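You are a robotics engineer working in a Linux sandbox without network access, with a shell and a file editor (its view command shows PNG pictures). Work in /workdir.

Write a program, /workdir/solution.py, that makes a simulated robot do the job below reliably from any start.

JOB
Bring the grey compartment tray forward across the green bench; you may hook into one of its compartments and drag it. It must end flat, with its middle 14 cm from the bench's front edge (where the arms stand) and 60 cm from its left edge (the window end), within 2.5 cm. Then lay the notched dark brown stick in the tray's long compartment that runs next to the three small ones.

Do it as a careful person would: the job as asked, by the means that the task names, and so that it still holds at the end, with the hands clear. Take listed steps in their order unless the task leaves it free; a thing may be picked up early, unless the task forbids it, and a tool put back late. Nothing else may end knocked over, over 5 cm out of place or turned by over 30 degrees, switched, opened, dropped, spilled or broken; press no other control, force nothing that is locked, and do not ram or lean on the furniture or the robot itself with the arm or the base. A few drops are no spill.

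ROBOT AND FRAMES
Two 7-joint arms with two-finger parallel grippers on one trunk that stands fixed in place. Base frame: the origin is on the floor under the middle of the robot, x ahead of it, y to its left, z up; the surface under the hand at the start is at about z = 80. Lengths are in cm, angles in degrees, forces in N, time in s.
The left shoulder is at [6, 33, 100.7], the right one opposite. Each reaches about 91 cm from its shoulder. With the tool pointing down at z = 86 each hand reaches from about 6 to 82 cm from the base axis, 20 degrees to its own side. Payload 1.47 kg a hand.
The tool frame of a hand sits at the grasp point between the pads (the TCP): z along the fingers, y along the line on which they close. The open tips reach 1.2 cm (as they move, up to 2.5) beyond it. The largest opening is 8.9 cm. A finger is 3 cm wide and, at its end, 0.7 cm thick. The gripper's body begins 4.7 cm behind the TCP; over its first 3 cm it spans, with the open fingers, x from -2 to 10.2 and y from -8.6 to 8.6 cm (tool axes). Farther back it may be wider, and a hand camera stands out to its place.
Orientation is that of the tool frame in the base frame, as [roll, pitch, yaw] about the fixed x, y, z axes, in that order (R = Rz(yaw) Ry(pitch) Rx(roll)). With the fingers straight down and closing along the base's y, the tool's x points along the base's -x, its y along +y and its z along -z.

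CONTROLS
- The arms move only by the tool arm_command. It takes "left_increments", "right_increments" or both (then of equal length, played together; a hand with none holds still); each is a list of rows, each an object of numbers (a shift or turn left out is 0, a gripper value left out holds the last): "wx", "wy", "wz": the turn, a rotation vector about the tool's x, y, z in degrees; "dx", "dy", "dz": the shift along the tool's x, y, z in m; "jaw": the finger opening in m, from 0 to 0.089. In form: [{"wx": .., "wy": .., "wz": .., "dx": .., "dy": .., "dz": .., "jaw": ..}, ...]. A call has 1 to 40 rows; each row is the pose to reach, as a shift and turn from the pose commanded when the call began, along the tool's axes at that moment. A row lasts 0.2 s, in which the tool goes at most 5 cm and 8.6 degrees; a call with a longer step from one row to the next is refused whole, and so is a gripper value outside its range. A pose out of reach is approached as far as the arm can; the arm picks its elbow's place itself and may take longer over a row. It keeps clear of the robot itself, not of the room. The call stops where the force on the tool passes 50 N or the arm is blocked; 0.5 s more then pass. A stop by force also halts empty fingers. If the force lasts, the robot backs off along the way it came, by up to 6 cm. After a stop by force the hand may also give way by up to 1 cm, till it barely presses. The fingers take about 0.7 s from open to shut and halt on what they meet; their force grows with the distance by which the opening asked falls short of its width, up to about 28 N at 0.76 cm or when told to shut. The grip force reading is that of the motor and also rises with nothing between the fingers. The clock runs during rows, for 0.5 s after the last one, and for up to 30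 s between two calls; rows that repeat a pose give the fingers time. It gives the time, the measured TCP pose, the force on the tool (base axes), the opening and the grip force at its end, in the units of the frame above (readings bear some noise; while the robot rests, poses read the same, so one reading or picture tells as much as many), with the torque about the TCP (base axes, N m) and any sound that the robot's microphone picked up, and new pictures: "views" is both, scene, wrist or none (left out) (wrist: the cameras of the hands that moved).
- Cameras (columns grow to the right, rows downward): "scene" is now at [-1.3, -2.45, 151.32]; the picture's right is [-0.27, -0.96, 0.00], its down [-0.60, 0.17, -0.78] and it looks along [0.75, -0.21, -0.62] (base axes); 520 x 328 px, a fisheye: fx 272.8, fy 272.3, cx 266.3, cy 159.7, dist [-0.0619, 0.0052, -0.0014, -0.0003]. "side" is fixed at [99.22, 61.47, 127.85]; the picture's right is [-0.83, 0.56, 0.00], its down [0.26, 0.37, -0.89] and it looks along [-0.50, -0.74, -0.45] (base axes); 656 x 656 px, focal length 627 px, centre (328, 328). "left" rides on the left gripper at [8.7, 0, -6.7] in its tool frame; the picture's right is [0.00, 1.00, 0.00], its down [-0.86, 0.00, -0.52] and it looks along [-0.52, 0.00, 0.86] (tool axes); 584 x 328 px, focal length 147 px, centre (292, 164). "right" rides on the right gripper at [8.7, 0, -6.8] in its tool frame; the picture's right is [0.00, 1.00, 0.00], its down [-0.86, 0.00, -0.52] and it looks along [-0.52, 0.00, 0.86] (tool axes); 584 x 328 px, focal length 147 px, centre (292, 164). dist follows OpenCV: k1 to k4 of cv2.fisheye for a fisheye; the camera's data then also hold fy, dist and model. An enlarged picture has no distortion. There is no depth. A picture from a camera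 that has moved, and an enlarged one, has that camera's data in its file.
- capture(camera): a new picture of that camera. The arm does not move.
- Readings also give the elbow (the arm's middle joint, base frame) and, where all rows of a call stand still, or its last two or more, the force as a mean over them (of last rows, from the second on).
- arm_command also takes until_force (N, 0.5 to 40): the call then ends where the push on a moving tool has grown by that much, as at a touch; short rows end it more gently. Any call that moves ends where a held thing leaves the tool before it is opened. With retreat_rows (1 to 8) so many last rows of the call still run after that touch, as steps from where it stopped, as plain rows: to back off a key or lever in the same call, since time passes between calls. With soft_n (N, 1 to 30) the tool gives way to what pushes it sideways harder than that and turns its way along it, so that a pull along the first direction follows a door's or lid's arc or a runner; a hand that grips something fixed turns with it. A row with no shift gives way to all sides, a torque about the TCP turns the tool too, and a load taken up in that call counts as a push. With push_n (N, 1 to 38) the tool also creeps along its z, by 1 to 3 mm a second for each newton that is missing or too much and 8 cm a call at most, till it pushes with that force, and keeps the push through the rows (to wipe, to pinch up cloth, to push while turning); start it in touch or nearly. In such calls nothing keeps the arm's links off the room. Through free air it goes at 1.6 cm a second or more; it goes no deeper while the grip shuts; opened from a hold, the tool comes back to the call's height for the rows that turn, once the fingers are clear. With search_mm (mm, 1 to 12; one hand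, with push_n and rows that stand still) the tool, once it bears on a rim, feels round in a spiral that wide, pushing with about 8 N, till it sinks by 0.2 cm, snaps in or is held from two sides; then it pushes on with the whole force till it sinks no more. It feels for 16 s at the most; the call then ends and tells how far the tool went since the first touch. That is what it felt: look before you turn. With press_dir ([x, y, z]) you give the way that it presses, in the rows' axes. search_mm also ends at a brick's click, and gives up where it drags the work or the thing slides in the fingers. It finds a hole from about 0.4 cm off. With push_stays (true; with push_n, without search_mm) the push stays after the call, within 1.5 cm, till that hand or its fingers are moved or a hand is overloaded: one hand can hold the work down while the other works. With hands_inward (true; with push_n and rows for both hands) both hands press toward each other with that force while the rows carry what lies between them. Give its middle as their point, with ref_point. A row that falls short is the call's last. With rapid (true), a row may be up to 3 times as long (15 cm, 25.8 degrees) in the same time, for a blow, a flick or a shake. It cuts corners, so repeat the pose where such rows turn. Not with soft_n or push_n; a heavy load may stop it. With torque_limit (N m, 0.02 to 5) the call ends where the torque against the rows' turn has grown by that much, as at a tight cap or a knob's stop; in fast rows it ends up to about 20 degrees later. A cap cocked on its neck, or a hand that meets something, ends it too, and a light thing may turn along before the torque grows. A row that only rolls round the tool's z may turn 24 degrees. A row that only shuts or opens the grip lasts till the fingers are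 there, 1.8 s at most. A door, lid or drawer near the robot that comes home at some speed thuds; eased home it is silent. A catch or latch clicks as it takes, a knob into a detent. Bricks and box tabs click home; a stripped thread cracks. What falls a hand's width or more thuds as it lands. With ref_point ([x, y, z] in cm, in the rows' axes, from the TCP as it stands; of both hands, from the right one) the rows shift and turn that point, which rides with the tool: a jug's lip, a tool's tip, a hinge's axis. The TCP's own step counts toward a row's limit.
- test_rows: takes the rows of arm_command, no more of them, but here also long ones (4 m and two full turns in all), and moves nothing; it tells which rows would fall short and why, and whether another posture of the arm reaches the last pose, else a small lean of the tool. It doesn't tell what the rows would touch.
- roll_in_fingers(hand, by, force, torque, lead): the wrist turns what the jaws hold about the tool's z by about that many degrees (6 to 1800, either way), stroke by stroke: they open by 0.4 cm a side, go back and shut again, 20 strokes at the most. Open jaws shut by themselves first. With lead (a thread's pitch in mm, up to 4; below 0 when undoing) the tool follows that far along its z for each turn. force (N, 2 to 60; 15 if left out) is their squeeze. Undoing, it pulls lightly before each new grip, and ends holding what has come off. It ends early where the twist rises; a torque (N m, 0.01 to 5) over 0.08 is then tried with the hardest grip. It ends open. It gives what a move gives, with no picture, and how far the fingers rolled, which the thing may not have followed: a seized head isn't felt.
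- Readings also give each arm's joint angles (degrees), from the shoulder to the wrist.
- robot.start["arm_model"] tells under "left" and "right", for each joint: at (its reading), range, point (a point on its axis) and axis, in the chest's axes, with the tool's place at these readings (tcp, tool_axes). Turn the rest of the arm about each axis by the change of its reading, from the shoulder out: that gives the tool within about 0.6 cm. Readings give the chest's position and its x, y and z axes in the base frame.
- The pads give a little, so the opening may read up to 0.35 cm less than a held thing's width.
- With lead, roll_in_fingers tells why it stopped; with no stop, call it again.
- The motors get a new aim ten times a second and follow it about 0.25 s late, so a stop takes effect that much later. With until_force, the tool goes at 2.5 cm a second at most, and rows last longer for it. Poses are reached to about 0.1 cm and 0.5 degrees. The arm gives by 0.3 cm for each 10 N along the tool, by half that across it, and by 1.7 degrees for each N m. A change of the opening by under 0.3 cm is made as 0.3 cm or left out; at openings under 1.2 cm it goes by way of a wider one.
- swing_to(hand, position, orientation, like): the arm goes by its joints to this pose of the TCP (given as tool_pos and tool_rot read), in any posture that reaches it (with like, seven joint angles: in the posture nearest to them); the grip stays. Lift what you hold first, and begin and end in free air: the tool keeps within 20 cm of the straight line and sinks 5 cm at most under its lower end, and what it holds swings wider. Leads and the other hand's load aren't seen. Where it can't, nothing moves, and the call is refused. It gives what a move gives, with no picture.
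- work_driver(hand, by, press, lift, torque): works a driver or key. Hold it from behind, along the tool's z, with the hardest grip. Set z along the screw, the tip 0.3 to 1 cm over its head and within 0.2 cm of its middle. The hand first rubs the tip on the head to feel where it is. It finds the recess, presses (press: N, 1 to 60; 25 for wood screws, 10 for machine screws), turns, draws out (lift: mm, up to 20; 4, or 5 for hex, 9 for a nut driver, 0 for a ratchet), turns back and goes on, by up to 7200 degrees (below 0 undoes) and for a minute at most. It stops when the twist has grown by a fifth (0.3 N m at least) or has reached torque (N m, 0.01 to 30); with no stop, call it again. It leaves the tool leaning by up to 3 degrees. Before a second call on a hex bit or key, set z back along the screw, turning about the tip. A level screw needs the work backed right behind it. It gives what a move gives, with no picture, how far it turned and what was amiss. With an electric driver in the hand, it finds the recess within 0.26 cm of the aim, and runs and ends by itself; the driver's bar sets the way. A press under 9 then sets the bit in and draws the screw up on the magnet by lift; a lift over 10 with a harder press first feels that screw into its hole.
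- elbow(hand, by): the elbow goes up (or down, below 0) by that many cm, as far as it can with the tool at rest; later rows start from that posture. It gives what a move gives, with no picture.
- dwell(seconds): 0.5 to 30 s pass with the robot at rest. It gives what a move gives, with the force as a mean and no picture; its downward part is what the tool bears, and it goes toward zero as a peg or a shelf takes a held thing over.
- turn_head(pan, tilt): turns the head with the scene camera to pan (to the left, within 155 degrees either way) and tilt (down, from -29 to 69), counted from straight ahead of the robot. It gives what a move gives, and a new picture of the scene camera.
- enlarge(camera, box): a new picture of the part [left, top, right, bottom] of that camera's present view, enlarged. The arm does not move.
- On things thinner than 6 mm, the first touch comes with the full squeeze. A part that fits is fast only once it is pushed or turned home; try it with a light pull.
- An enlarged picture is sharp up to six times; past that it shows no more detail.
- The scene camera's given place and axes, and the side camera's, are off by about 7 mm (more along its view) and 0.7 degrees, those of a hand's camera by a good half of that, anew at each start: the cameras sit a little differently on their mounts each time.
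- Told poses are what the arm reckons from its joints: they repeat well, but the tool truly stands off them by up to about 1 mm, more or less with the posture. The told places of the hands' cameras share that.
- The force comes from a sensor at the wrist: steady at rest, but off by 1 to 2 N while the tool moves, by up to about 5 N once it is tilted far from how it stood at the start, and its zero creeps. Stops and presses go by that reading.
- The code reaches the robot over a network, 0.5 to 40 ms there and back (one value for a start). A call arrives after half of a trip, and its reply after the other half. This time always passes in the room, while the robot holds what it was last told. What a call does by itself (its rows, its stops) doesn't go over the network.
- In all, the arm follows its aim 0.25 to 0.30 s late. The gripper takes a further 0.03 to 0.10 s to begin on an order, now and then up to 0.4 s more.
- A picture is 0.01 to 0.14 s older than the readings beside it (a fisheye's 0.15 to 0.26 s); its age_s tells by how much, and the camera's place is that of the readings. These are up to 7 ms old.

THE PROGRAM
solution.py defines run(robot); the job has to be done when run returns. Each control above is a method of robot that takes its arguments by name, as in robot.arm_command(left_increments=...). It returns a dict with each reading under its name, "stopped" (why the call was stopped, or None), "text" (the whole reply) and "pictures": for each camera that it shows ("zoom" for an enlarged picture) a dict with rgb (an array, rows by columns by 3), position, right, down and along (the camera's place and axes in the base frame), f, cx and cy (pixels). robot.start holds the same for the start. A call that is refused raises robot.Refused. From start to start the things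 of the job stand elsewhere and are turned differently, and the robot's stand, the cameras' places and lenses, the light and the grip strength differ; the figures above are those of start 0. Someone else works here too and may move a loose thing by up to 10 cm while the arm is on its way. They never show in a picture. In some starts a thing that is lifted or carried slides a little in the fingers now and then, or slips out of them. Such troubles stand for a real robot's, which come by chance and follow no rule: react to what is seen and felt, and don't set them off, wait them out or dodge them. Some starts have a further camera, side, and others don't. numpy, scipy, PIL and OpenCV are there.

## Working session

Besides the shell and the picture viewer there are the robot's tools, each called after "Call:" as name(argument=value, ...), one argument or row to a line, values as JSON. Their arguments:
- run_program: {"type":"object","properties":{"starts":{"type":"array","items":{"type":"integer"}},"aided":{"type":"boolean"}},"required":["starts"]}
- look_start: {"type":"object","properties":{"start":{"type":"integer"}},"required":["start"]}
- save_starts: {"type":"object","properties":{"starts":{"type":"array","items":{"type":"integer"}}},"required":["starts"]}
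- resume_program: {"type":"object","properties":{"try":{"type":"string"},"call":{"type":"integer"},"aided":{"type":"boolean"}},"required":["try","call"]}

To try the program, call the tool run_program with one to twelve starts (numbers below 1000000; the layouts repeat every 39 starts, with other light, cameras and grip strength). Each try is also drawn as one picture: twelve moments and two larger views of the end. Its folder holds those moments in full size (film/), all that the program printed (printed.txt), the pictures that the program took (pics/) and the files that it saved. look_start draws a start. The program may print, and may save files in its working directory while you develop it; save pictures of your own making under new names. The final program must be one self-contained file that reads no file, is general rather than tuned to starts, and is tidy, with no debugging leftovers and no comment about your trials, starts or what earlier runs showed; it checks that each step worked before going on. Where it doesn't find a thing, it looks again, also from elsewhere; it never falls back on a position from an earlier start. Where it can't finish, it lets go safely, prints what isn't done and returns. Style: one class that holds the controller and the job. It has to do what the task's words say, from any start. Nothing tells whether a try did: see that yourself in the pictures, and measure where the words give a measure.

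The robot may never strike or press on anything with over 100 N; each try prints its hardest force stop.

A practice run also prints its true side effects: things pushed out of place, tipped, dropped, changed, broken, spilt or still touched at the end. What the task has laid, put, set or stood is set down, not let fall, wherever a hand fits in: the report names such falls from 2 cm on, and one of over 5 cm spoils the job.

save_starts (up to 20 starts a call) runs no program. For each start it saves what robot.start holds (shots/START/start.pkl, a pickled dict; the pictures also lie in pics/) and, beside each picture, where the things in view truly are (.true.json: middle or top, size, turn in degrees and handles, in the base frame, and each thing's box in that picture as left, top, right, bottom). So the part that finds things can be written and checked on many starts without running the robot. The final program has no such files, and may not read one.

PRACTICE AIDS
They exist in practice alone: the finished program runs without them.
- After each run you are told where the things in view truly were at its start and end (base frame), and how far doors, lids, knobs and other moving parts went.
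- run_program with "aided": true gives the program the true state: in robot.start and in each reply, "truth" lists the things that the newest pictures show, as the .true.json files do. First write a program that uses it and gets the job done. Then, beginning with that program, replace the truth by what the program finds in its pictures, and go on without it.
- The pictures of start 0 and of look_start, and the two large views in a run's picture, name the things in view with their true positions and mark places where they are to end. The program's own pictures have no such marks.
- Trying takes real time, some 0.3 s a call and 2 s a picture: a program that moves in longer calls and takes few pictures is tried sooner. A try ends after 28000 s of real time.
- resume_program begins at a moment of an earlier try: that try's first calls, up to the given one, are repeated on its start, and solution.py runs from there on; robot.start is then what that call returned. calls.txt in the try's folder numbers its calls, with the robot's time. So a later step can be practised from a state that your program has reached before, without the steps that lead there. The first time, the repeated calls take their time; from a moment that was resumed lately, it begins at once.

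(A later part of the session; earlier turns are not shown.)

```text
truly, at the end (base frame, cm): drawer tray middle [46.2, 20.0, 81.8], turned -89.0 degrees; green bench front strip top [45.5, 5.0, 80.0], turned -90.0 degrees; notched wooden stick middle [47.7, 16.9, 81.3], turned -179.0 degrees; tray top [47.6, 20.0, 80.4], turned -89.0 degrees; wired motor middle [67.5, -17.3, 80.8], turned 90.0 degrees; sawn pine block middle [70.0, -33.5, 81.0], turned 5.0 degrees; battery box switch middle [77.5, -25.0, 83.0], slid to -0.0 (shut 0.0, open 0.8); wood offcut middle [63.0, -39.0, 80.5], turned -75.0 degrees; black push-in terminal middle [75.7, -24.1, 80.9], turned to 0.0 degrees (shut 0.0, open 90.0); red push-in terminal middle [75.7, -25.9, 80.9], turned to 0.0 degrees (shut 0.0, open 90.0); rechargeable block battery middle [80.0, -25.0, 83.8], turned -90.0 degrees; battery box middle [78.8, -25.0, 81.3], turned -90.0 degrees; hot glue stick middle [69.7, 41.5, 80.3], turned 177.0 degrees; hot glue stick middle [67.9, 43.1, 80.3], turned -171.0 degrees; hot glue stick middle [71.7, 42.0, 80.3], turned 4.0 degrees; lolly stick middle [60.3, 47.5, 80.1], turned -92.0 degrees
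truly, parts that move: black push-in terminal turns from 0 (shut) to 90 (open) degrees: 0 at the start, 0 to 0 on the way, 0 at the end; battery box switch slides from 0 (shut) to 8 (open) mm: -0 at the start, -0 to -0 on the way, -0 at the end; bottom second parts cabinet drawer slides from 0 (shut) to 125 (open) mm: 0 at the start, 0 to 0 on the way, 0 at the end; bottom left parts cabinet drawer slides from 0 (shut) to 125 (open) mm: 0 at the start, 0 to 0 on the way, 0 at the end; red push-in terminal turns from 0 (shut) to 90 (open) degrees: 0 at the start, 0 to 0 on the way, 0 at the end; wired motor shaft turns from 0 (shut) to 360 (open) degrees: 0 at the start, 0 to 0 on the way, 0 at the end; glue gun trigger slides from 0 (shut) to 12 (open) mm: -0 at the start, -0 to -0 on the way, -0 at the end; glue gun switch slides from 0 (shut) to 8 (open) mm: 8 at the start, 8 to 8 on the way, 8 at the end
('drawer', [46.2, 20.0, 81.8], -89.0, 0), ('notche', [49.3, 0.9, 80.9], 117.0, 0)]
r [49.3  0.9 87.4 27.   0. ] None -> [49.31  0.98 87.29 27.    0.1 ] F [0.0, 0.1, -0.1] gap 2.0 27.9 [ 21  22  19 106  -9  54  17] None 45.4
    lift [('drawer', [46.2, 20.0, 81.8], -89.0, 0), ('notche', [49.3, 1.0, 85.5], 117.0, 0)]
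r [47.6  1.  87.4 91.   0. ] None -> [47.62  0.9  87.38 91.1   0.1 ] F [0.0, 0.1, -0.2] gap 2.0 27.9 [ 13  21  29 109 -12  53 -43] None 48.2
    gate [('drawer', [46.2, 20.0, 81.8], -89.0, 0), ('notche', [47.6, 0.9, 85.6], -179.0, 0)]
r [47.6 17.  87.4 91.   0. ] None -> [47.57 17.03 87.28 91.1   0.  ] F [0.1, -0.1, -0.1] gap 2.0 27.7 [ 33  44  27  74 -20  67 -31] None 50.3
    over [('drawer', [46.2, 20.0, 81.8], -89.0, 0), ('notche', [47.6, 17.0, 85.5], -179.0, 0)]
r [47.6 17.  86.4 91.   0. ] None -> [47.6  17.04 86.33 91.    0.  ] F [0.0, 0.0, -0.1] gap 2.0 28.2 [ 33  44  26  74 -20  66 -30] None 51.5
r [47.6 17.  82.7 91.   0. ] None -> [47.68 16.97 83.09 91.    0.  ] F [0.4, 0.3, 0.4] gap 2.0 28.0 [ 33  46  26  76 -21  62 -30] stopped in row 3 (right hand): the force on the tool changed by as much as was asked; the commanded pose now lies on the row's line, as far along as the tool got 53.7
    down [('drawer', [46.2, 20.0, 81.8], -89.0, 0), ('notche', [47.7, 16.9, 81.3], -179.0, 0)]
r [47.7 17.  83.1 91.   0. ] 2.4 -> [47.66 16.95 83.07 91.   -0.1 ] F [0.1, 0.1, 0.1] gap 2.37 0.1 [ 33  47  26  76 -21  62 -30] None 55.0
    open [('drawer', [46.2, 20.0, 81.8], -89.0, 0), ('notche', [47.7, 16.9, 81.3], -179.0, 0)]
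r [47.6 17.  88.7 91.   0. ] None -> [47.61 16.99 88.67 91.1  -0.1 ] F [0.1, 0.0, -0.1] gap 2.37 0.1 [ 33  43  27  72 -19  69 -31] None 56.8
    up [('drawer', [46.2, 20.0, 81.8], -89.0, 0), ('notche', [47.7, 16.9, 81.3], -179.0, 0)]
r [47.6 10.  98.  91.   0. ] None -> [47.52  9.97 97.98 91.    0.1 ] F [-0.1, 0.0, 0.1] gap 2.37 0.0 [ 24  27  29  82 -14  74 -37] None 58.3
    up2 [('drawer', [46.2, 20.0, 81.8], -89.0, 0), ('notche', [47.7, 16.9, 81.3], -179.0, 0)]
l [ 54.  20. 110.   0.  20.] 0 -> [ 54.05  20.   109.9    0.1   19.7 ] F [0.2, -0.2, -0.4] gap 0.0 23.2 [ 51 -13 -30 113 -16  60  27] None 61.9
r [ 54. -20. 110.   0.  20.] 0 -> [ 54.08 -20.04 110.    -0.2   20.  ] F [-1.2, -0.3, -0.6] gap 0.0 22.3 [  0 -12  15 114  -3  58  17] None 61.9
    D3 [('drawer', [46.2, 20.0, 81.8], -89.0, 0), ('notche', [47.7, 16.9, 81.3], -179.0, 0)]
    D3 [('drawer', [46.2, 20.0, 81.8], -89.0, 0), ('notche', [47.7, 16.9, 81.3], -179.0, 0)]

start 6: the program ran to its end; ended at 62 s after 62 calls; force stops 0; side effects: none; picture: runs/006_start6/film.png
truly, at the start (base frame, cm): drawer tray middle [69.4, 3.7, 81.7], turned -90.0 degrees; green bench front strip top [50.5, -5.0, 80.0], turned -90.0 degrees; notched wooden stick middle [62.6, -15.5, 80.9], turned 106.0 degrees; tray top [70.8, 3.7, 80.4], turned -90.0 degrees
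truly, at the end (base frame, cm): drawer tray middle [51.1, 10.0, 81.8], turned -90.0 degrees; green bench front strip top [50.5, -5.0, 80.0], turned -90.0 degrees; notched wooden stick middle [52.8, 3.7, 81.3], turned 180.0 degrees; tray top [52.5, 10.0, 80.4], turned -90.0 degrees; wired motor middle [72.5, -27.3, 80.8], turned 90.0 degrees; lolly stick middle [65.3, 37.5, 80.1], turned -92.0 degrees; hot glue stick middle [72.9, 33.1, 80.3], turned -171.0 degrees; lolly stick middle [67.5, 39.0, 80.1], turned -87.0 degrees; hot glue stick middle [74.7, 31.5, 80.3], turned 177.0 degrees; hot glue stick middle [76.7, 32.0, 80.3], turned 4.0 degrees; black push-in terminal middle [80.7, -34.1, 80.9], turned to 0.0 degrees (shut 0.0, open 90.0); battery box switch middle [82.5, -35.0, 83.0], slid to -0.0 (shut 0.0, open 0.8); red push-in terminal middle [80.7, -35.9, 80.9], turned to 0.0 degrees (shut 0.0, open 90.0); sawn pine block middle [75.0, -43.5, 81.0], turned 5.0 degrees; rechargeable block battery middle [85.0, -35.0, 83.8], turned -90.0 degrees; wood offcut middle [68.0, -49.0, 80.5], turned -75.0 degrees
truly, parts that move: battery box switch slides from 0 (shut) to 8 (open) mm: -0 at the start, -0 to -0 on the way, -0 at the end; red push-in terminal turns from 0 (shut) to 90 (open) degrees: 0 at the start, 0 to 0 on the way, 0 at the end; black push-in terminal turns from 0 (shut) to 90 (open) degrees: 0 at the start, 0 to 0 on the way, 0 at the end; glue gun trigger slides from 0 (shut) to 12 (open) mm: -0 at the start, -0 to -0 on the way, -0 at the end; wired motor shaft turns from 0 (shut) to 360 (open) degrees: 0 at the start, 0 to 0 on the way, 0 at the end
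  87.3  16.    0. ] None -> [ 62.59 -15.58  87.33  16.3    0.  ] F [0.0, -0.2, -0.1] gap 2.01 27.9 [ 32  30 -18  94  10  58  -6] None 45.8
    lift [('drawer', [51.1, 10.0, 81.8], -90.0, 0), ('notche', [62.6, -15.6, 85.6], 106.0, 0)]
r [52.5 -9.  87.3 90.   0. ] None -> [52.48 -8.92 87.27 90.   -0.4 ] F [0.3, 0.0, -0.3] gap 2.01 27.6 [ 31  16  -4 112   1  51 -63] None 48.7
    gate [('drawer', [51.1, 10.0, 81.8], -90.0, 0), ('notche', [52.5, -9.0, 85.5], 180.0, 0)]
r [52.5  7.  87.3 90.   0. ] None -> [52.54  7.04 87.33 90.    0.1 ] F [0.0, 0.0, 0.0] gap 0.0 22.5 [ 41  33  -1  88   0  60 -50] stopped in row 8 (right hand): the held thing left the tool; the commanded pose is now the measured one 50.7
    over [('drawer', [51.1, 10.0, 81.8], -90.0, 0), ('notche', [52.7, 3.7, 81.3], 180.0, 0)]
r [52.5  7.  86.3 90.   0. ] None -> [52.51  7.   86.36 89.9   0.1 ] F [0.0, -0.2, 0.0] gap 0.0 22.6 [ 41  33  -1  88   0  58 -50] None 51.9
r [52.5  7.  82.6 90.   0. ] None -> [52.49  6.97 83.57 89.9   0.  ] F [0.0, -0.1, 0.7] gap 0.0 21.7 [ 41  35   0  90   0  55 -50] stopped in row 2 (right hand): the force on the tool changed by as much as was asked; the commanded pose now lies on the row's line, as far along as the tool got 53.9
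    down [('drawer', [51.1, 10.0, 81.8], -90.0, 0), ('notche', [52.7, 3.7, 81.3], 180.0, 0)]
r [52.5  7.  83.6 89.9  0. ] 2.4 -> [52.49  6.98 83.62 89.9   0.  ] F [-0.3, 0.0, 1.3] gap 2.4 0.0 [ 41  35   0  90   0  55 -49] None 55.1
    open [('drawer', [51.1, 10.0, 81.8], -90.0, 0), ('notche', [52.8, 3.7, 81.3], 180.0, 0)]
r [52.5  7.  88.6 90.   0. ] None -> [52.54  7.   88.6  89.9   0.  ] F [-0.2, -0.2, 0.0] gap 2.4 0.0 [ 41  32   0  86   0  62 -49] None 56.8
    up [('drawer', [51.1, 10.0, 81.8], -90.0, 0), ('notche', [52.8, 3.7, 81.3], 180.0, 0)]
r [52.5  0.  98.  90.   0. ] None -> [52.5   0.   98.04 90.3   0.1 ] F [0.0, -0.2, -0.1] gap 2.4 0.1 [ 36  19  -1  90   0  71 -55] None 58.4
    up2 [('drawer', [51.1, 10.0, 81.8], -90.0, 0), ('notche', [52.8, 3.7, 81.3], 180.0, 0)]
l [ 54.  20. 110.   0.  20.] 0 -> [ 54.01  20.01 110.03  -0.23  19.9 ] F [-0.5, 0.3, -0.1] gap 0.0 23.1 [ 43 -12 -22 113 -13  60  24] None 62.0
r [ 54. -20. 110.   0.  20.] 0 -> [ 53.98 -19.96 109.98   0.1   20.2 ] F [0.3, -0.2, 0.2] gap 0.0 23.2 [ 25 -12  -6 114  -9  59  22] None 62.0
    D3 [('drawer', [51.1, 10.0, 81.8], -90.0, 0), ('notche', [52.8, 3.7, 81.3], 180.0, 0)]
    D3 [('drawer', [51.1, 10.0, 81.8], -90.0, 0), ('notche', [52.8, 3.7, 81.3], 180.0, 0)]

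start 9: the program ran to its end; ended at 61 s after 62 calls; force stops 0; side effects: none; picture: runs/006_start9/film.png
truly, at the start (base frame, cm): drawer tray middle [61.6, -1.2, 81.7], turned -90.0 degrees; green bench front strip top [40.5, 0.0, 80.0], turned -90.0 degrees; notched wooden stick middle [44.8, -9.8, 80.9], turned -60.0 degrees; tray top [63.0, -1.2, 80.4], turned -90.0 degrees; white motor lead middle [61.4, -25.3, 80.9]; wired motor middle [62.5, -22.3, 80.8], turned 90.0 degrees; white motor lead end middle [60.2, -27.9, 80.1], turned 26.0 degrees; blue motor lead middle [63.3, -25.6, 80.9]; lolly stick middle [55.3, 42.5, 80.1], turned -92.0 degrees; hot glue stick middle [62.9, 38.1, 80.3], turned -171.0 degrees; hot glue stick middle [64.7, 36.5, 80.3], turned 177.0 degrees; lolly stick middle [57.5, 44.0, 80.1], turned -87.0 degrees; wood offcut middle [58.0, -44.0, 80.5], turned -75.0 degrees; sawn pine block middle [65.0, -38.5, 81.0], turned 5.0 degrees; hot glue stick middle [66.7, 37.0, 80.3], turned 4.0 degrees; battery box switch middle [72.5, -30.0, 83.0], slid to -0.0 (shut 0.0, open 0.8)
truly, at the end (base frame, cm): drawer tray middle [41.0, 15.0, 81.8], turned -90.0 degrees; green bench front strip top [40.5, 0.0, 80.0], turned -90.0 degrees; notched wooden stick middle [42.3, 11.9, 81.3], turned 0.0 degrees; tray top [42.4, 15.0, 80.4], turned -90.0 degrees; white motor lead middle [61.4, -25.3, 80.9]; wired motor middle [62.5, -22.3, 80.8], turned 90.0 degrees; blue motor lead middle [63.3, -25.6, 80.9]; white motor lead end middle [60.2, -27.9, 80.1], turned 26.0 degrees; battery box switch middle [72.5, -30.0, 83.0], slid to -0.0 (shut 0.0, open 0.8); rechargeable block battery middle [75.0, -30.0, 83.8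], turned -90.0 degrees; red push-in terminal middle [70.7, -30.9, 80.9], turned to 0.0 degrees (shut 0.0, open 90.0); hot glue stick middle [64.7, 36.5, 80.3], turned 177.0 degrees; hot glue stick middle [62.9, 38.1, 80.3], turned -171.0 degrees; sawn pine block middle [65.0, -38.5, 81.0], turned 5.0 degrees; battery box middle [73.8, -30.0, 81.3], turned -90.0 degrees; hot glue stick middle [66.7, 37.0, 80.3], turned 4.0 degrees
truly, parts that move: battery box switch slides from 0 (shut) to 8 (open) mm: -0 at the start, -0 to -0 on the way, -0 at the end; glue gun trigger slides from 0 (shut) to 12 (open) mm: -0 at the start, -0 to -0 on the way, -0 at the end; red push-in terminal turns from 0 (shut) to 90 (open) degrees: 0 at the start, 0 to 0 on the way, 0 at the end; black push-in terminal turns from 0 (shut) to 90 (open) degrees: 0 at the start, 0 to 0 on the way, 0 at the end; wired motor shaft turns from 0 (shut) to 360 (open) degrees: 0 at the start, 0 to 0 on the way, 0 at the end

    grip [('drawer', [41.1, 15.0, 81.8], -90.0, 0), ('notche', [44.8, -9.8, 80.9], -60.0, 0)]
r [44.8 -9.8 87.4 30.   0. ] None -> [44.81 -9.83 87.37 30.2  -0.  ] F [-0.2, -0.1, -0.5] gap 2.01 26.5 [ 53   4 -22 129   2  47  -1] None 45.0
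    lift [('drawer', [41.1, 15.0, 81.8], -90.0, 0), ('notche', [44.8, -9.8, 85.6], -60.0, 0)]
r [42.4 -4.  87.4 90.   0. ] None -> [42.44 -3.92 87.33 89.6   0.1 ] F [-0.1, 0.1, -0.3] gap 2.01 25.3 [ 52   6 -14 126   2  48 -53] None 47.5
    gate [('drawer', [41.1, 15.0, 81.8], -90.0, 0), ('notche', [42.4, -4.0, 85.6], 0.0, 0)]
r [42.4 12.  87.4 90.   0. ] None -> [42.39 12.   87.45 90.    0.1 ] F [0.2, -0.2, -0.2] gap 2.01 26.4 [ 60  26 -10  98   5  56 -42] None 49.6
    over [('drawer', [41.1, 15.0, 81.8], -90.0, 0), ('notche', [42.4, 12.0, 85.7], 0.0, 0)]
r [42.4 12.  86.4 90.   0. ] None -> [42.41 11.99 86.39 90.    0.1 ] F [-0.3, 0.0, -0.3] gap 2.01 25.6 [ 60  27 -10  99   5  55 -42] None 50.8
r [42.4 12.  82.7 90.   0. ] None -> [42.36 11.9  83.06 90.    0.1 ] F [-0.1, -0.4, 0.2] gap 2.01 25.8 [ 59  30  -9 100   6  51 -43] stopped in row 3 (right hand): the force on the tool changed by as much as was asked; the commanded pose now lies on the row's line, as far along as the tool got 53.0
    down [('drawer', [41.1, 15.0, 81.8], -90.0, 0), ('notche', [42.3, 11.9, 81.3], 0.0, 0)]
r [42.4 11.9 83.1 90.   0.1] 2.4 -> [42.36 11.9  83.05 90.    0.1 ] F [0.1, 0.0, 0.0] gap 2.41 0.2 [ 59  30  -9 100   6  51 -43] None 54.1
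    open [('drawer', [41.0, 15.0, 81.8], -90.0, 0), ('notche', [42.3, 11.9, 81.3], 0.0, 0)]
r [42.4 12.  88.7 90.   0. ] None -> [42.42 11.98 88.72 90.    0.1 ] F [0.1, 0.1, -0.1] gap 2.41 0.0 [ 58  25  -9  97   5  58 -42] None 55.9
    up [('drawer', [41.0, 15.0, 81.8], -90.0, 0), ('notche', [42.3, 11.9, 81.3], 0.0, 0)]
r [42.4  5.  98.  90.   0. ] None -> [42.35  5.01 97.99 90.   -0.2 ] F [-0.2, -0.2, 0.0] gap 2.41 0.1 [ 56  10 -10 102   2  68 -45] None 57.4
    up2 [('drawer', [41.0, 15.0, 81.8], -90.0, 0), ('notche', [42.3, 11.9, 81.3], 0.0, 0)]
l [ 54.  20. 110.   0.  20.] 0 -> [ 54.02  19.98 110.     0.03  20.1 ] F [0.5, 0.5, 0.2] gap 0.0 21.2 [ 50 -13 -29 114 -15  60  26] None 60.9
r [ 54. -20. 110.   0.  20.] 0 -> [ 54.02 -19.93 110.02   0.17  20.1 ] F [-0.5, -1.0, -0.6] gap 0.0 20.7 [ 40 -12 -20 114 -12  59  24] None 60.9
    D3 [('drawer', [41.0, 15.0, 81.8], -90.0, 0), ('notche', [42.3, 11.9, 81.3], 0.0, 0)]
    D3 [('drawer', [41.0, 15.0, 81.8], -90.0, 0), ('notche', [42.3, 11.9, 81.3], 0.0, 0)]

start 13: the program ran to its end; ended at 65 s after 62 calls; force stops 0; side effects: none; picture: runs/006_start13/film.png
truly, at the start (base frame, cm): drawer tray middle [77.3, 8.2, 81.7], turned -90.0 degrees; green bench front strip top [45.5, 0.0, 80.0], turned -90.0 degrees; notched wooden stick middle [57.6, -16.5, 80.9], turned 57.0 degrees; tray top [78.7, 8.2, 80.4], turned -90.0 degrees; wired motor middle [67.5, -22.3, 80.8], turned 90.0 degrees; battery box switch middle [77.5, -30.0, 83.0], slid to -0.0 (shut 0.0, open 0.8); sawn pine block middle [70.0, -38.5, 81.0], turned 5.0 degrees; wood offcut middle [63.0, -44.0, 80.5], turned -75.0 degrees
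truly, at the end (base frame, cm): drawer tray middle [46.1, 15.0, 81.8], turned -89.0 degrees; green bench front strip top [45.5, 0.0, 80.0], turned -90.0 degrees; notched wooden stick middle [47.5, 12.0, 81.3], turned 1.0 degrees; tray top [47.5, 15.0, 80.4], turned -89.0 degrees; wired motor middle [67.5, -22.3, 80.8], turned 90.0 degrees; battery box switch middle [77.5, -30.0, 83.0], slid to -0.0 (shut 0.0, open 0.8); hot glue stick middle [69.7, 36.5, 80.3], turned 177.0 degrees; black push-in terminal middle [75.7, -29.1, 80.9], turned to 0.0 degrees (shut 0.0, open 90.0); hot glue stick middle [67.9, 38.1, 80.3], turned -171.0 degrees; red push-in terminal middle [75.7, -30.9, 80.9], turned to 0.0 degrees (shut 0.0, open 90.0); sawn pine block middle [70.0, -38.5, 81.0], turned 5.0 degrees; lolly stick middle [60.3, 42.5, 80.1], turned -92.0 degrees; rechargeable block battery middle [80.0, -30.0, 83.8], turned -90.0 degrees; hot glue stick middle [71.7, 37.0, 80.3], turned 4.0 degrees; wood offcut middle [63.0, -44.0, 80.5], turned -75.0 degrees; battery box middle [78.8, -30.0, 81.3], turned -90.0 degrees
truly, parts that move: battery box switch slides from 0 (shut) to 8 (open) mm: -0 at the start, -0 to -0 on the way, -0 at the end; red push-in terminal turns from 0 (shut) to 90 (open) degrees: 0 at the start, 0 to 0 on the way, 0 at the end; glue gun trigger slides from 0 (shut) to 12 (open) mm: -0 at the start, -0 to -0 on the way, -0 at the end; glue gun switch slides from 0 (shut) to 8 (open) mm: 8 at the start, 8 to 8 on the way, 8 at the end; black push-in terminal turns from 0 (shut) to 90 (open) degrees: 0 at the start, 0 to 0 on the way, 0 at the end
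('drawer', [46.1, 15.0, 81.8], -89.0, 0), ('notche', [57.6, -16.5, 80.9], 58.0, 0)]
r [ 57.6 -16.5  87.4 147.    0. ] None -> [ 57.62 -16.53  87.38 146.7    0.1 ] F [0.2, -0.1, -0.3] gap 1.99 25.9 [  28   20  -11  108    5   53 -132] None 48.7
    lift [('drawer', [46.1, 15.0, 81.8], -89.0, 0), ('notche', [57.6, -16.6, 85.6], 57.0, 0)]
r [47.5 -4.  87.4 91.   0. ] None -> [47.5  -3.98 87.38 91.   -0.3 ] F [0.2, -0.2, -0.1] gap 1.99 26.2 [ 46  14 -11 116   3  50 -58] None 51.3
    gate [('drawer', [46.1, 15.0, 81.8], -89.0, 0), ('notche', [47.5, -4.0, 85.6], 1.0, 1)]
r [47.5 12.  87.4 91.   0. ] None -> [47.44 11.98 87.41 91.1   0.1 ] F [0.1, -0.2, 0.1] gap 1.99 26.0 [ 54  32  -8  88   5  59 -47] None 53.5
    over [('drawer', [46.1, 15.0, 81.8], -89.0, 0), ('notche', [47.5, 11.9, 85.6], 1.0, 1)]
r [47.5 12.  86.4 91.   0. ] None -> [47.55 12.02 86.43 91.1   0.1 ] F [0.3, -0.1, -0.1] gap 1.99 26.1 [ 53  33  -8  88   5  59 -47] None 54.7
r [47.5 12.  82.7 91.   0. ] None -> [47.48 12.03 83.07 91.1   0.1 ] F [0.4, -0.3, 0.5] gap 1.99 26.4 [ 53  36  -7  90   5  54 -47] stopped in row 3 (right hand): the force on the tool changed by as much as was asked; the commanded pose now lies on the row's line, as far along as the tool got 57.0
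    down [('drawer', [46.1, 15.0, 81.8], -89.0, 0), ('notche', [47.5, 12.0, 81.3], 1.0, 0)]
r [47.5 12.  83.1 91.1  0.1] 2.4 -> [47.48 12.03 83.07 91.1   0.1 ] F [0.1, -0.2, 0.1] gap 2.4 0.0 [ 53  36  -7  90   5  54 -47] None 58.1
    open [('drawer', [46.1, 15.0, 81.8], -89.0, 0), ('notche', [47.5, 12.0, 81.3], 1.0, 0)]
r [47.5 12.  88.7 91.   0. ] None -> [47.51 11.95 88.73 91.1   0.1 ] F [0.1, -0.1, -0.1] gap 2.4 0.0 [ 53  32  -7  87   4  62 -46] None 59.9
    up [('drawer', [46.1, 15.0, 81.8], -89.0, 0), ('notche', [47.5, 12.0, 81.3], 1.0, 0)]
r [47.5  5.  98.  91.   0. ] None -> [47.45  5.   97.99 91.   -0.1 ] F [0.2, -0.2, 0.1] gap 2.4 0.1 [ 50  18  -8  92   2  70 -50] None 61.5
    up2 [('drawer', [46.1, 15.0, 81.8], -89.0, 0), ('notche', [47.5, 12.0, 81.3], 1.0, 0)]
l [ 54.  20. 110.   0.  20.] 0 -> [ 53.96  19.99 110.01   0.    20.  ] F [0.2, 0.0, 0.0] gap 0.0 21.1 [ 41 -12 -21 114 -13  60  24] None 65.3
r [ 54. -20. 110.   0.  20.] 0 -> [ 53.93 -19.99 110.     0.1   20.1 ] F [0.2, -0.3, -0.5] gap 0.0 20.4 [ 38 -12 -18 114 -12  59  24] None 65.3
    D3 [('drawer', [46.1, 15.0, 81.8], -89.0, 0), ('notche', [47.5, 12.0, 81.3], 1.0, 0)]
    D3 [('drawer', [46.1, 15.0, 81.8], -89.0, 0), ('notche', [47.5, 12.0, 81.3], 1.0, 0)]

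start 16: the program ran to its end; ended at 64 s after 62 calls; force stops 0; side effects: none; picture: runs/006_start16/film.png
truly, at the start (base frame, cm): drawer tray middle [78.3, 3.7, 81.7], turned -90.0 degrees; green bench front strip top [45.5, 5.0, 80.0], turned -90.0 degrees; notched wooden stick middle [57.7, -11.9, 80.9], turned 37.0 degrees; tray top [79.7, 3.7, 80.4], turned -90.0 degrees; wired motor middle [67.5, -17.3, 80.8], turned 90.0 degrees; lolly stick middle [60.3, 47.5, 80.1], turned -92.0 degrees; wood offcut middle [63.0, -39.0, 80.5], turned -75.0 degrees; sawn pine block middle [70.0, -33.5, 81.0], turned 5.0 degrees; hot glue stick middle [67.9, 43.1, 80.3], turned -171.0 degrees; hot glue stick middle [69.7, 41.5, 80.3], turned 177.0 degrees; lolly stick middle [62.5, 49.0, 80.1], turned -87.0 degrees; black push-in terminal middle [75.7, -24.1, 80.9], turned to 0.0 degrees (shut 0.0, open 90.0); hot glue stick middle [71.7, 42.0, 80.3], turned 4.0 degrees; rechargeable block battery middle [80.0, -25.0, 83.8], turned -90.0 degrees; battery box middle [78.8, -25.0, 81.3], turned -90.0 degrees; wood offcut middle [61.5, -48.0, 80.5], turned -35.0 degrees
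truly, at the end (base frame, cm): drawer tray middle [46.2, 20.0, 81.8], turned -89.0 degrees; green bench front strip top [45.5, 5.0, 80.0], turned -90.0 degrees; notched wooden stick middle [47.6, 17.0, 81.3], turned 1.0 degrees; tray top [47.6, 20.0, 80.4], turned -89.0 degrees; wired motor middle [67.5, -17.3, 80.8], turned 90.0 degrees; sawn pine block middle [70.0, -33.5, 81.0], turned 5.0 degrees; battery box switch middle [77.5, -25.0, 83.0], slid to -0.0 (shut 0.0, open 0.8); wood offcut middle [63.0, -39.0, 80.5], turned -75.0 degrees; black push-in terminal middle [75.7, -24.1, 80.9], turned to 0.0 degrees (shut 0.0, open 90.0); red push-in terminal middle [75.7, -25.9, 80.9], turned to 0.0 degrees (shut 0.0, open 90.0); rechargeable block battery middle [80.0, -25.0, 83.8], turned -90.0 degrees; battery box middle [78.8, -25.0, 81.3], turned -90.0 degrees; hot glue stick middle [69.7, 41.5, 80.3], turned 177.0 degrees; hot glue stick middle [67.9, 43.1, 80.3], turned -171.0 degrees; hot glue stick middle [71.7, 42.0, 80.3], turned 4.0 degrees; lolly stick middle [60.3, 47.5, 80.1], turned -92.0 degrees
truly, parts that move: black push-in terminal turns from 0 (shut) to 90 (open) degrees: 0 at the start, 0 to 0 on the way, 0 at the end; bottom left parts cabinet drawer slides from 0 (shut) to 125 (open) mm: 0 at the start, 0 to 0 on the way, 0 at the end; bottom second parts cabinet drawer slides from 0 (shut) to 125 (open) mm: 0 at the start, 0 to 0 on the way, 0 at the end; glue gun trigger slides from 0 (shut) to 12 (open) mm: -0 at the start, -0 to -0 on the way, -0 at the end; battery box switch slides from 0 (shut) to 8 (open) mm: -0 at the start, -0 to -0 on the way, -0 at the end; red push-in terminal turns from 0 (shut) to 90 (open) degrees: 0 at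 the start, 0 to 0 on the way, 0 at the end
    grip [('drawer', [46.2, 20.0, 81.8], -89.0, 0), ('notche', [57.7, -11.9, 80.9], 37.0, 0)]
r [ 57.7 -11.9  87.4 127.    0. ] None -> [ 57.68 -11.93  87.3  127.3    0.  ] F [-0.2, 0.1, 0.1] gap 2.0 28.3 [  48   25  -29  103   14   55 -115] None 48.2
    lift [('drawer', [46.2, 20.0, 81.8], -89.0, 0), ('notche', [57.7, -11.9, 85.5], 37.0, 0)]
r [47.6  1.  87.4 91.   0. ] None -> [47.63  1.03 87.41 90.9   0.  ] F [-0.2, 0.0, -0.1] gap 2.0 28.2 [ 68  21 -32 109  14  53 -61] None 50.3
    gate [('drawer', [46.2, 20.0, 81.8], -89.0, 0), ('notche', [47.6, 1.0, 85.5], 1.0, 1)]
r [47.6 17.  87.4 91.   0. ] None -> [47.54 17.01 87.4  91.   -0.  ] F [0.0, 0.1, -0.1] gap 2.0 27.3 [ 67  43 -25  74  18  67 -50] None 52.5
    over [('drawer', [46.2, 20.0, 81.8], -89.0, 0), ('notche', [47.6, 17.0, 85.3], 1.0, 2)]
r [47.6 17.  86.4 91.   0. ] None -> [47.59 16.97 86.32 91.    0.2 ] F [0.0, 0.1, 0.0] gap 2.0 27.9 [ 67  44 -25  74  19  66 -51] None 53.6
r [47.6 17.  82.7 91.   0. ] None -> [47.6  17.03 83.48 91.   -0.1 ] F [0.0, 0.1, 0.0] gap 2.0 28.4 [ 66  46 -24  76  19  62 -51] stopped in row 2 (right hand): the force on the tool changed by as much as was asked; the commanded pose now lies on the row's line, as far along as the tool got 55.7
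    down [('drawer', [46.2, 20.0, 81.8], -89.0, 0), ('notche', [47.6, 17.0, 81.4], 1.0, 1)]
r [47.6 17.  83.5 91.  -0.1] 2.4 -> [47.62 17.04 83.57 91.   -0.1 ] F [-0.1, 0.2, 0.2] gap 2.39 0.0 [ 66  46 -24  76  19  62 -51] None 56.9
    open [('drawer', [46.2, 20.0, 81.8], -89.0, 0), ('notche', [47.6, 17.0, 81.3], 1.0, 0)]
r [47.6 17.  88.7 91.   0. ] None -> [47.58 16.95 88.6  91.    0.1 ] F [0.0, 0.2, -0.1] gap 2.39 0.1 [ 66  42 -24  73  17  68 -50] None 58.6
    up [('drawer', [46.2, 20.0, 81.8], -89.0, 0), ('notche', [47.6, 17.0, 81.3], 1.0, 0)]
r [47.6 10.  98.  91.   0. ] None -> [47.61 10.05 98.03 91.   -0.1 ] F [0.0, 0.2, 0.0] gap 2.39 0.0 [ 66  27 -26  81  12  74 -52] None 60.2
    up2 [('drawer', [46.2, 20.0, 81.8], -89.0, 0), ('notche', [47.6, 17.0, 81.3], 1.0, 0)]
l [ 54.  20. 110.   0.  20.] 0 -> [ 53.98  19.96 110.     0.13  19.9 ] F [0.1, 0.0, 0.1] gap 0.0 22.3 [ 26 -12  -7 114  -9  59  22] None 63.8
r [ 54. -20. 110.   0.  20.] 0 -> [ 54.06 -20.03 110.03  -0.13  20.  ] F [-0.3, 0.0, 0.1] gap 0.0 21.9 [ 59 -14 -36 113 -18  61  28] None 63.8
    D3 [('drawer', [46.2, 20.0, 81.8], -89.0, 0), ('notche', [47.6, 17.0, 81.3], 1.0, 0)]
    D3 [('drawer', [46.2, 20.0, 81.8], -89.0, 0), ('notche', [47.6, 17.0, 81.3], 1.0, 0)]

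start 18: the program ran to its end; ended at 72 s after 69 calls; force stops 0; side effects: none; picture: runs/006_start18/film.png
truly, at the start (base frame, cm): drawer tray middle [78.9, 1.8, 81.7], turned -90.0 degrees; green bench front strip top [50.5, 0.0, 80.0], turned -90.0 degrees; notched wooden stick middle [57.0, -26.1, 80.9], turned 17.0 degrees; tray top [80.3, 1.8, 80.4], turned -90.0 degrees; wired motor middle [72.5, -22.3, 80.8], turned 90.0 degrees; wood offcut middle [68.0, -44.0, 80.5], turned -75.0 degrees; sawn pine block middle [75.0, -38.5, 81.0], turned 5.0 degrees; lolly stick middle [65.3, 42.5, 80.1], turned -92.0 degrees; black push-in terminal middle [80.7, -29.1, 80.9], turned to 0.0 degrees (shut 0.0, open 90.0); hot glue stick middle [72.9, 38.1, 80.3], turned -171.0 degrees; lolly stick middle [67.5, 44.0, 80.1], turned -87.0 degrees; hot glue stick middle [74.7, 36.5, 80.3], turned 177.0 degrees; wood offcut middle [66.5, -53.0, 80.5], turned -35.0 degrees; rechargeable block battery middle [85.0, -30.0, 83.8], turned -90.0 degrees
truly, at the end (base frame, cm): drawer tray middle [51.1, 15.0, 81.8], turned -89.0 degrees; green bench front strip top [50.5, 0.0, 80.0], turned -90.0 degrees; notched wooden stick middle [52.4, 12.0, 81.3], turned 1.0 degrees; tray top [52.5, 15.0, 80.4], turned -89.0 degrees; wired motor middle [72.5, -22.3, 80.8], turned 90.0 degrees; lolly stick middle [65.3, 42.5, 80.1], turned -92.0 degrees; hot glue stick middle [72.9, 38.1, 80.3], turned -171.0 degrees; hot glue stick middle [74.7, 36.5, 80.3], turned 177.0 degrees; sawn pine block middle [75.0, -38.5, 81.0], turned 5.0 degrees; black push-in terminal middle [80.7, -29.1, 80.9], turned to 0.0 degrees (shut 0.0, open 90.0); wood offcut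 middle [68.0, -44.0, 80.5], turned -75.0 degrees; battery box switch middle [82.5, -30.0, 83.0], slid to -0.0 (shut 0.0, open 0.8); lolly stick middle [67.5, 44.0, 80.1], turned -87.0 degrees; red push-in terminal middle [80.7, -30.9, 80.9], turned to 0.0 degrees (shut 0.0, open 90.0); hot glue stick middle [76.7, 37.0, 80.3], turned 4.0 degrees; rechargeable block battery middle [85.0, -30.0, 83.8], turned -90.0 degrees
truly, parts that move: black push-in terminal turns from 0 (shut) to 90 (open) degrees: 0 at the start, 0 to 0 on the way, 0 at the end; red push-in terminal turns from 0 (shut) to 90 (open) degrees: 0 at the start, 0 to 0 on the way, 0 at the end; glue gun trigger slides from 0 (shut) to 12 (open) mm: -0 at the start, -0 to -0 on the way, -0 at the end; bottom left parts cabinet drawer slides from 0 (shut) to 125 (open) mm: 0 at the start, 0 to 0 on the way, 0 at the end; battery box switch slides from 0 (shut) to 8 (open) mm: -0 at the start, -0 to -0 on the way, -0 at the end; wired motor shaft turns from 0 (shut) to 360 (open) degrees: 0 at the start, 0 to 0 on the way, 0 at the end
drawer', [51.1, 15.0, 81.8], -89.0, 0), ('notche', [57.0, -26.1, 80.9], 17.0, 0)]
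r [ 57.  -26.1  87.4 107.    0. ] None -> [ 56.97 -26.14  87.39 106.9    0.1 ] F [0.8, -0.5, -0.3] gap 2.02 27.7 [  49   20  -44  114   17   52 -111] None 54.9
    lift [('drawer', [51.1, 15.0, 81.8], -89.0, 0), ('notche', [57.0, -26.1, 85.7], 17.0, 0)]
r [52.5 -4.  87.4 91.   0. ] None -> [52.41 -3.93 87.26 91.2  -0.3 ] F [0.5, -0.6, 0.0] gap 2.02 28.3 [ 68  26 -41 106  20  56 -73] None 57.5
    gate [('drawer', [51.1, 15.0, 81.8], -89.0, 0), ('notche', [52.4, -3.9, 85.5], 1.0, 1)]
r [52.5 12.  87.4 91.   0. ] None -> [52.52 11.96 87.39 91.2   0.2 ] F [0.4, 0.0, 0.4] gap 2.02 27.9 [ 66  44 -33  75  25  68 -60] None 59.7
    over [('drawer', [51.1, 15.0, 81.8], -89.0, 0), ('notche', [52.5, 12.0, 85.6], 1.0, 0)]
r [52.5 12.  86.4 91.   0. ] None -> [52.5  12.01 86.4  90.7   0.1 ] F [0.6, -0.2, -0.3] gap 2.02 27.9 [ 66  45 -33  75  25  66 -60] None 60.9
r [52.5 12.  82.7 91.   0. ] None -> [52.47 11.94 83.06 90.7   0.2 ] F [0.4, -0.1, 0.5] gap 2.02 27.8 [ 65  47 -31  78  26  62 -60] stopped in row 3 (right hand): the force on the tool changed by as much as was asked; the commanded pose now lies on the row's line, as far along as the tool got 63.2
    down [('drawer', [51.1, 15.0, 81.8], -89.0, 0), ('notche', [52.5, 12.0, 81.3], 1.0, 0)]
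r [52.5 11.9 83.1 90.7  0.2] 2.4 -> [52.45 11.95 83.04 90.7   0.2 ] F [0.2, 0.0, 0.0] gap 2.38 0.1 [ 65  47 -31  78  26  62 -60] None 64.9
    open [('drawer', [51.1, 15.0, 81.8], -89.0, 0), ('notche', [52.4, 12.0, 81.3], 1.0, 0)]
r [52.5 12.  88.7 91.   0. ] None -> [52.53 12.04 88.69 91.2  -0.2 ] F [0.5, 0.0, 0.0] gap 2.38 0.0 [ 65  44 -32  73  22  69 -59] None 66.7
    up [('drawer', [51.1, 15.0, 81.8], -89.0, 0), ('notche', [52.4, 12.0, 81.3], 1.0, 0)]
r [52.5  5.  98.  91.   0. ] None -> [52.47  4.95 97.96 90.7   0.2 ] F [-0.1, -0.1, -0.2] gap 2.38 0.0 [ 66  30 -37  81  18  75 -62] None 68.3
    up2 [('drawer', [51.1, 15.0, 81.8], -89.0, 0), ('notche', [52.4, 12.0, 81.3], 1.0, 0)]
l [ 54.  20. 110.   0.  20.] 0 -> [ 53.98  20.   109.95  -0.03  20.  ] F [-0.6, -0.2, 0.4] gap 0.0 22.2 [ 36 -12 -17 114 -12  59  24] None 72.0
r [ 54. -20. 110.   0.  20.] 0 -> [ 54.12 -20.01 110.05   0.23  20.1 ] F [0.7, -0.4, -0.4] gap 0.0 22.3 [ 67 -16 -43 113 -21  62  30] None 72.0
    D3 [('drawer', [51.1, 15.0, 81.8], -89.0, 0), ('notche', [52.4, 12.0, 81.3], 1.0, 0)]
    D3 [('drawer', [51.1, 15.0, 81.8], -89.0, 0), ('notche', [52.4, 12.0, 81.3], 1.0, 0)]
```

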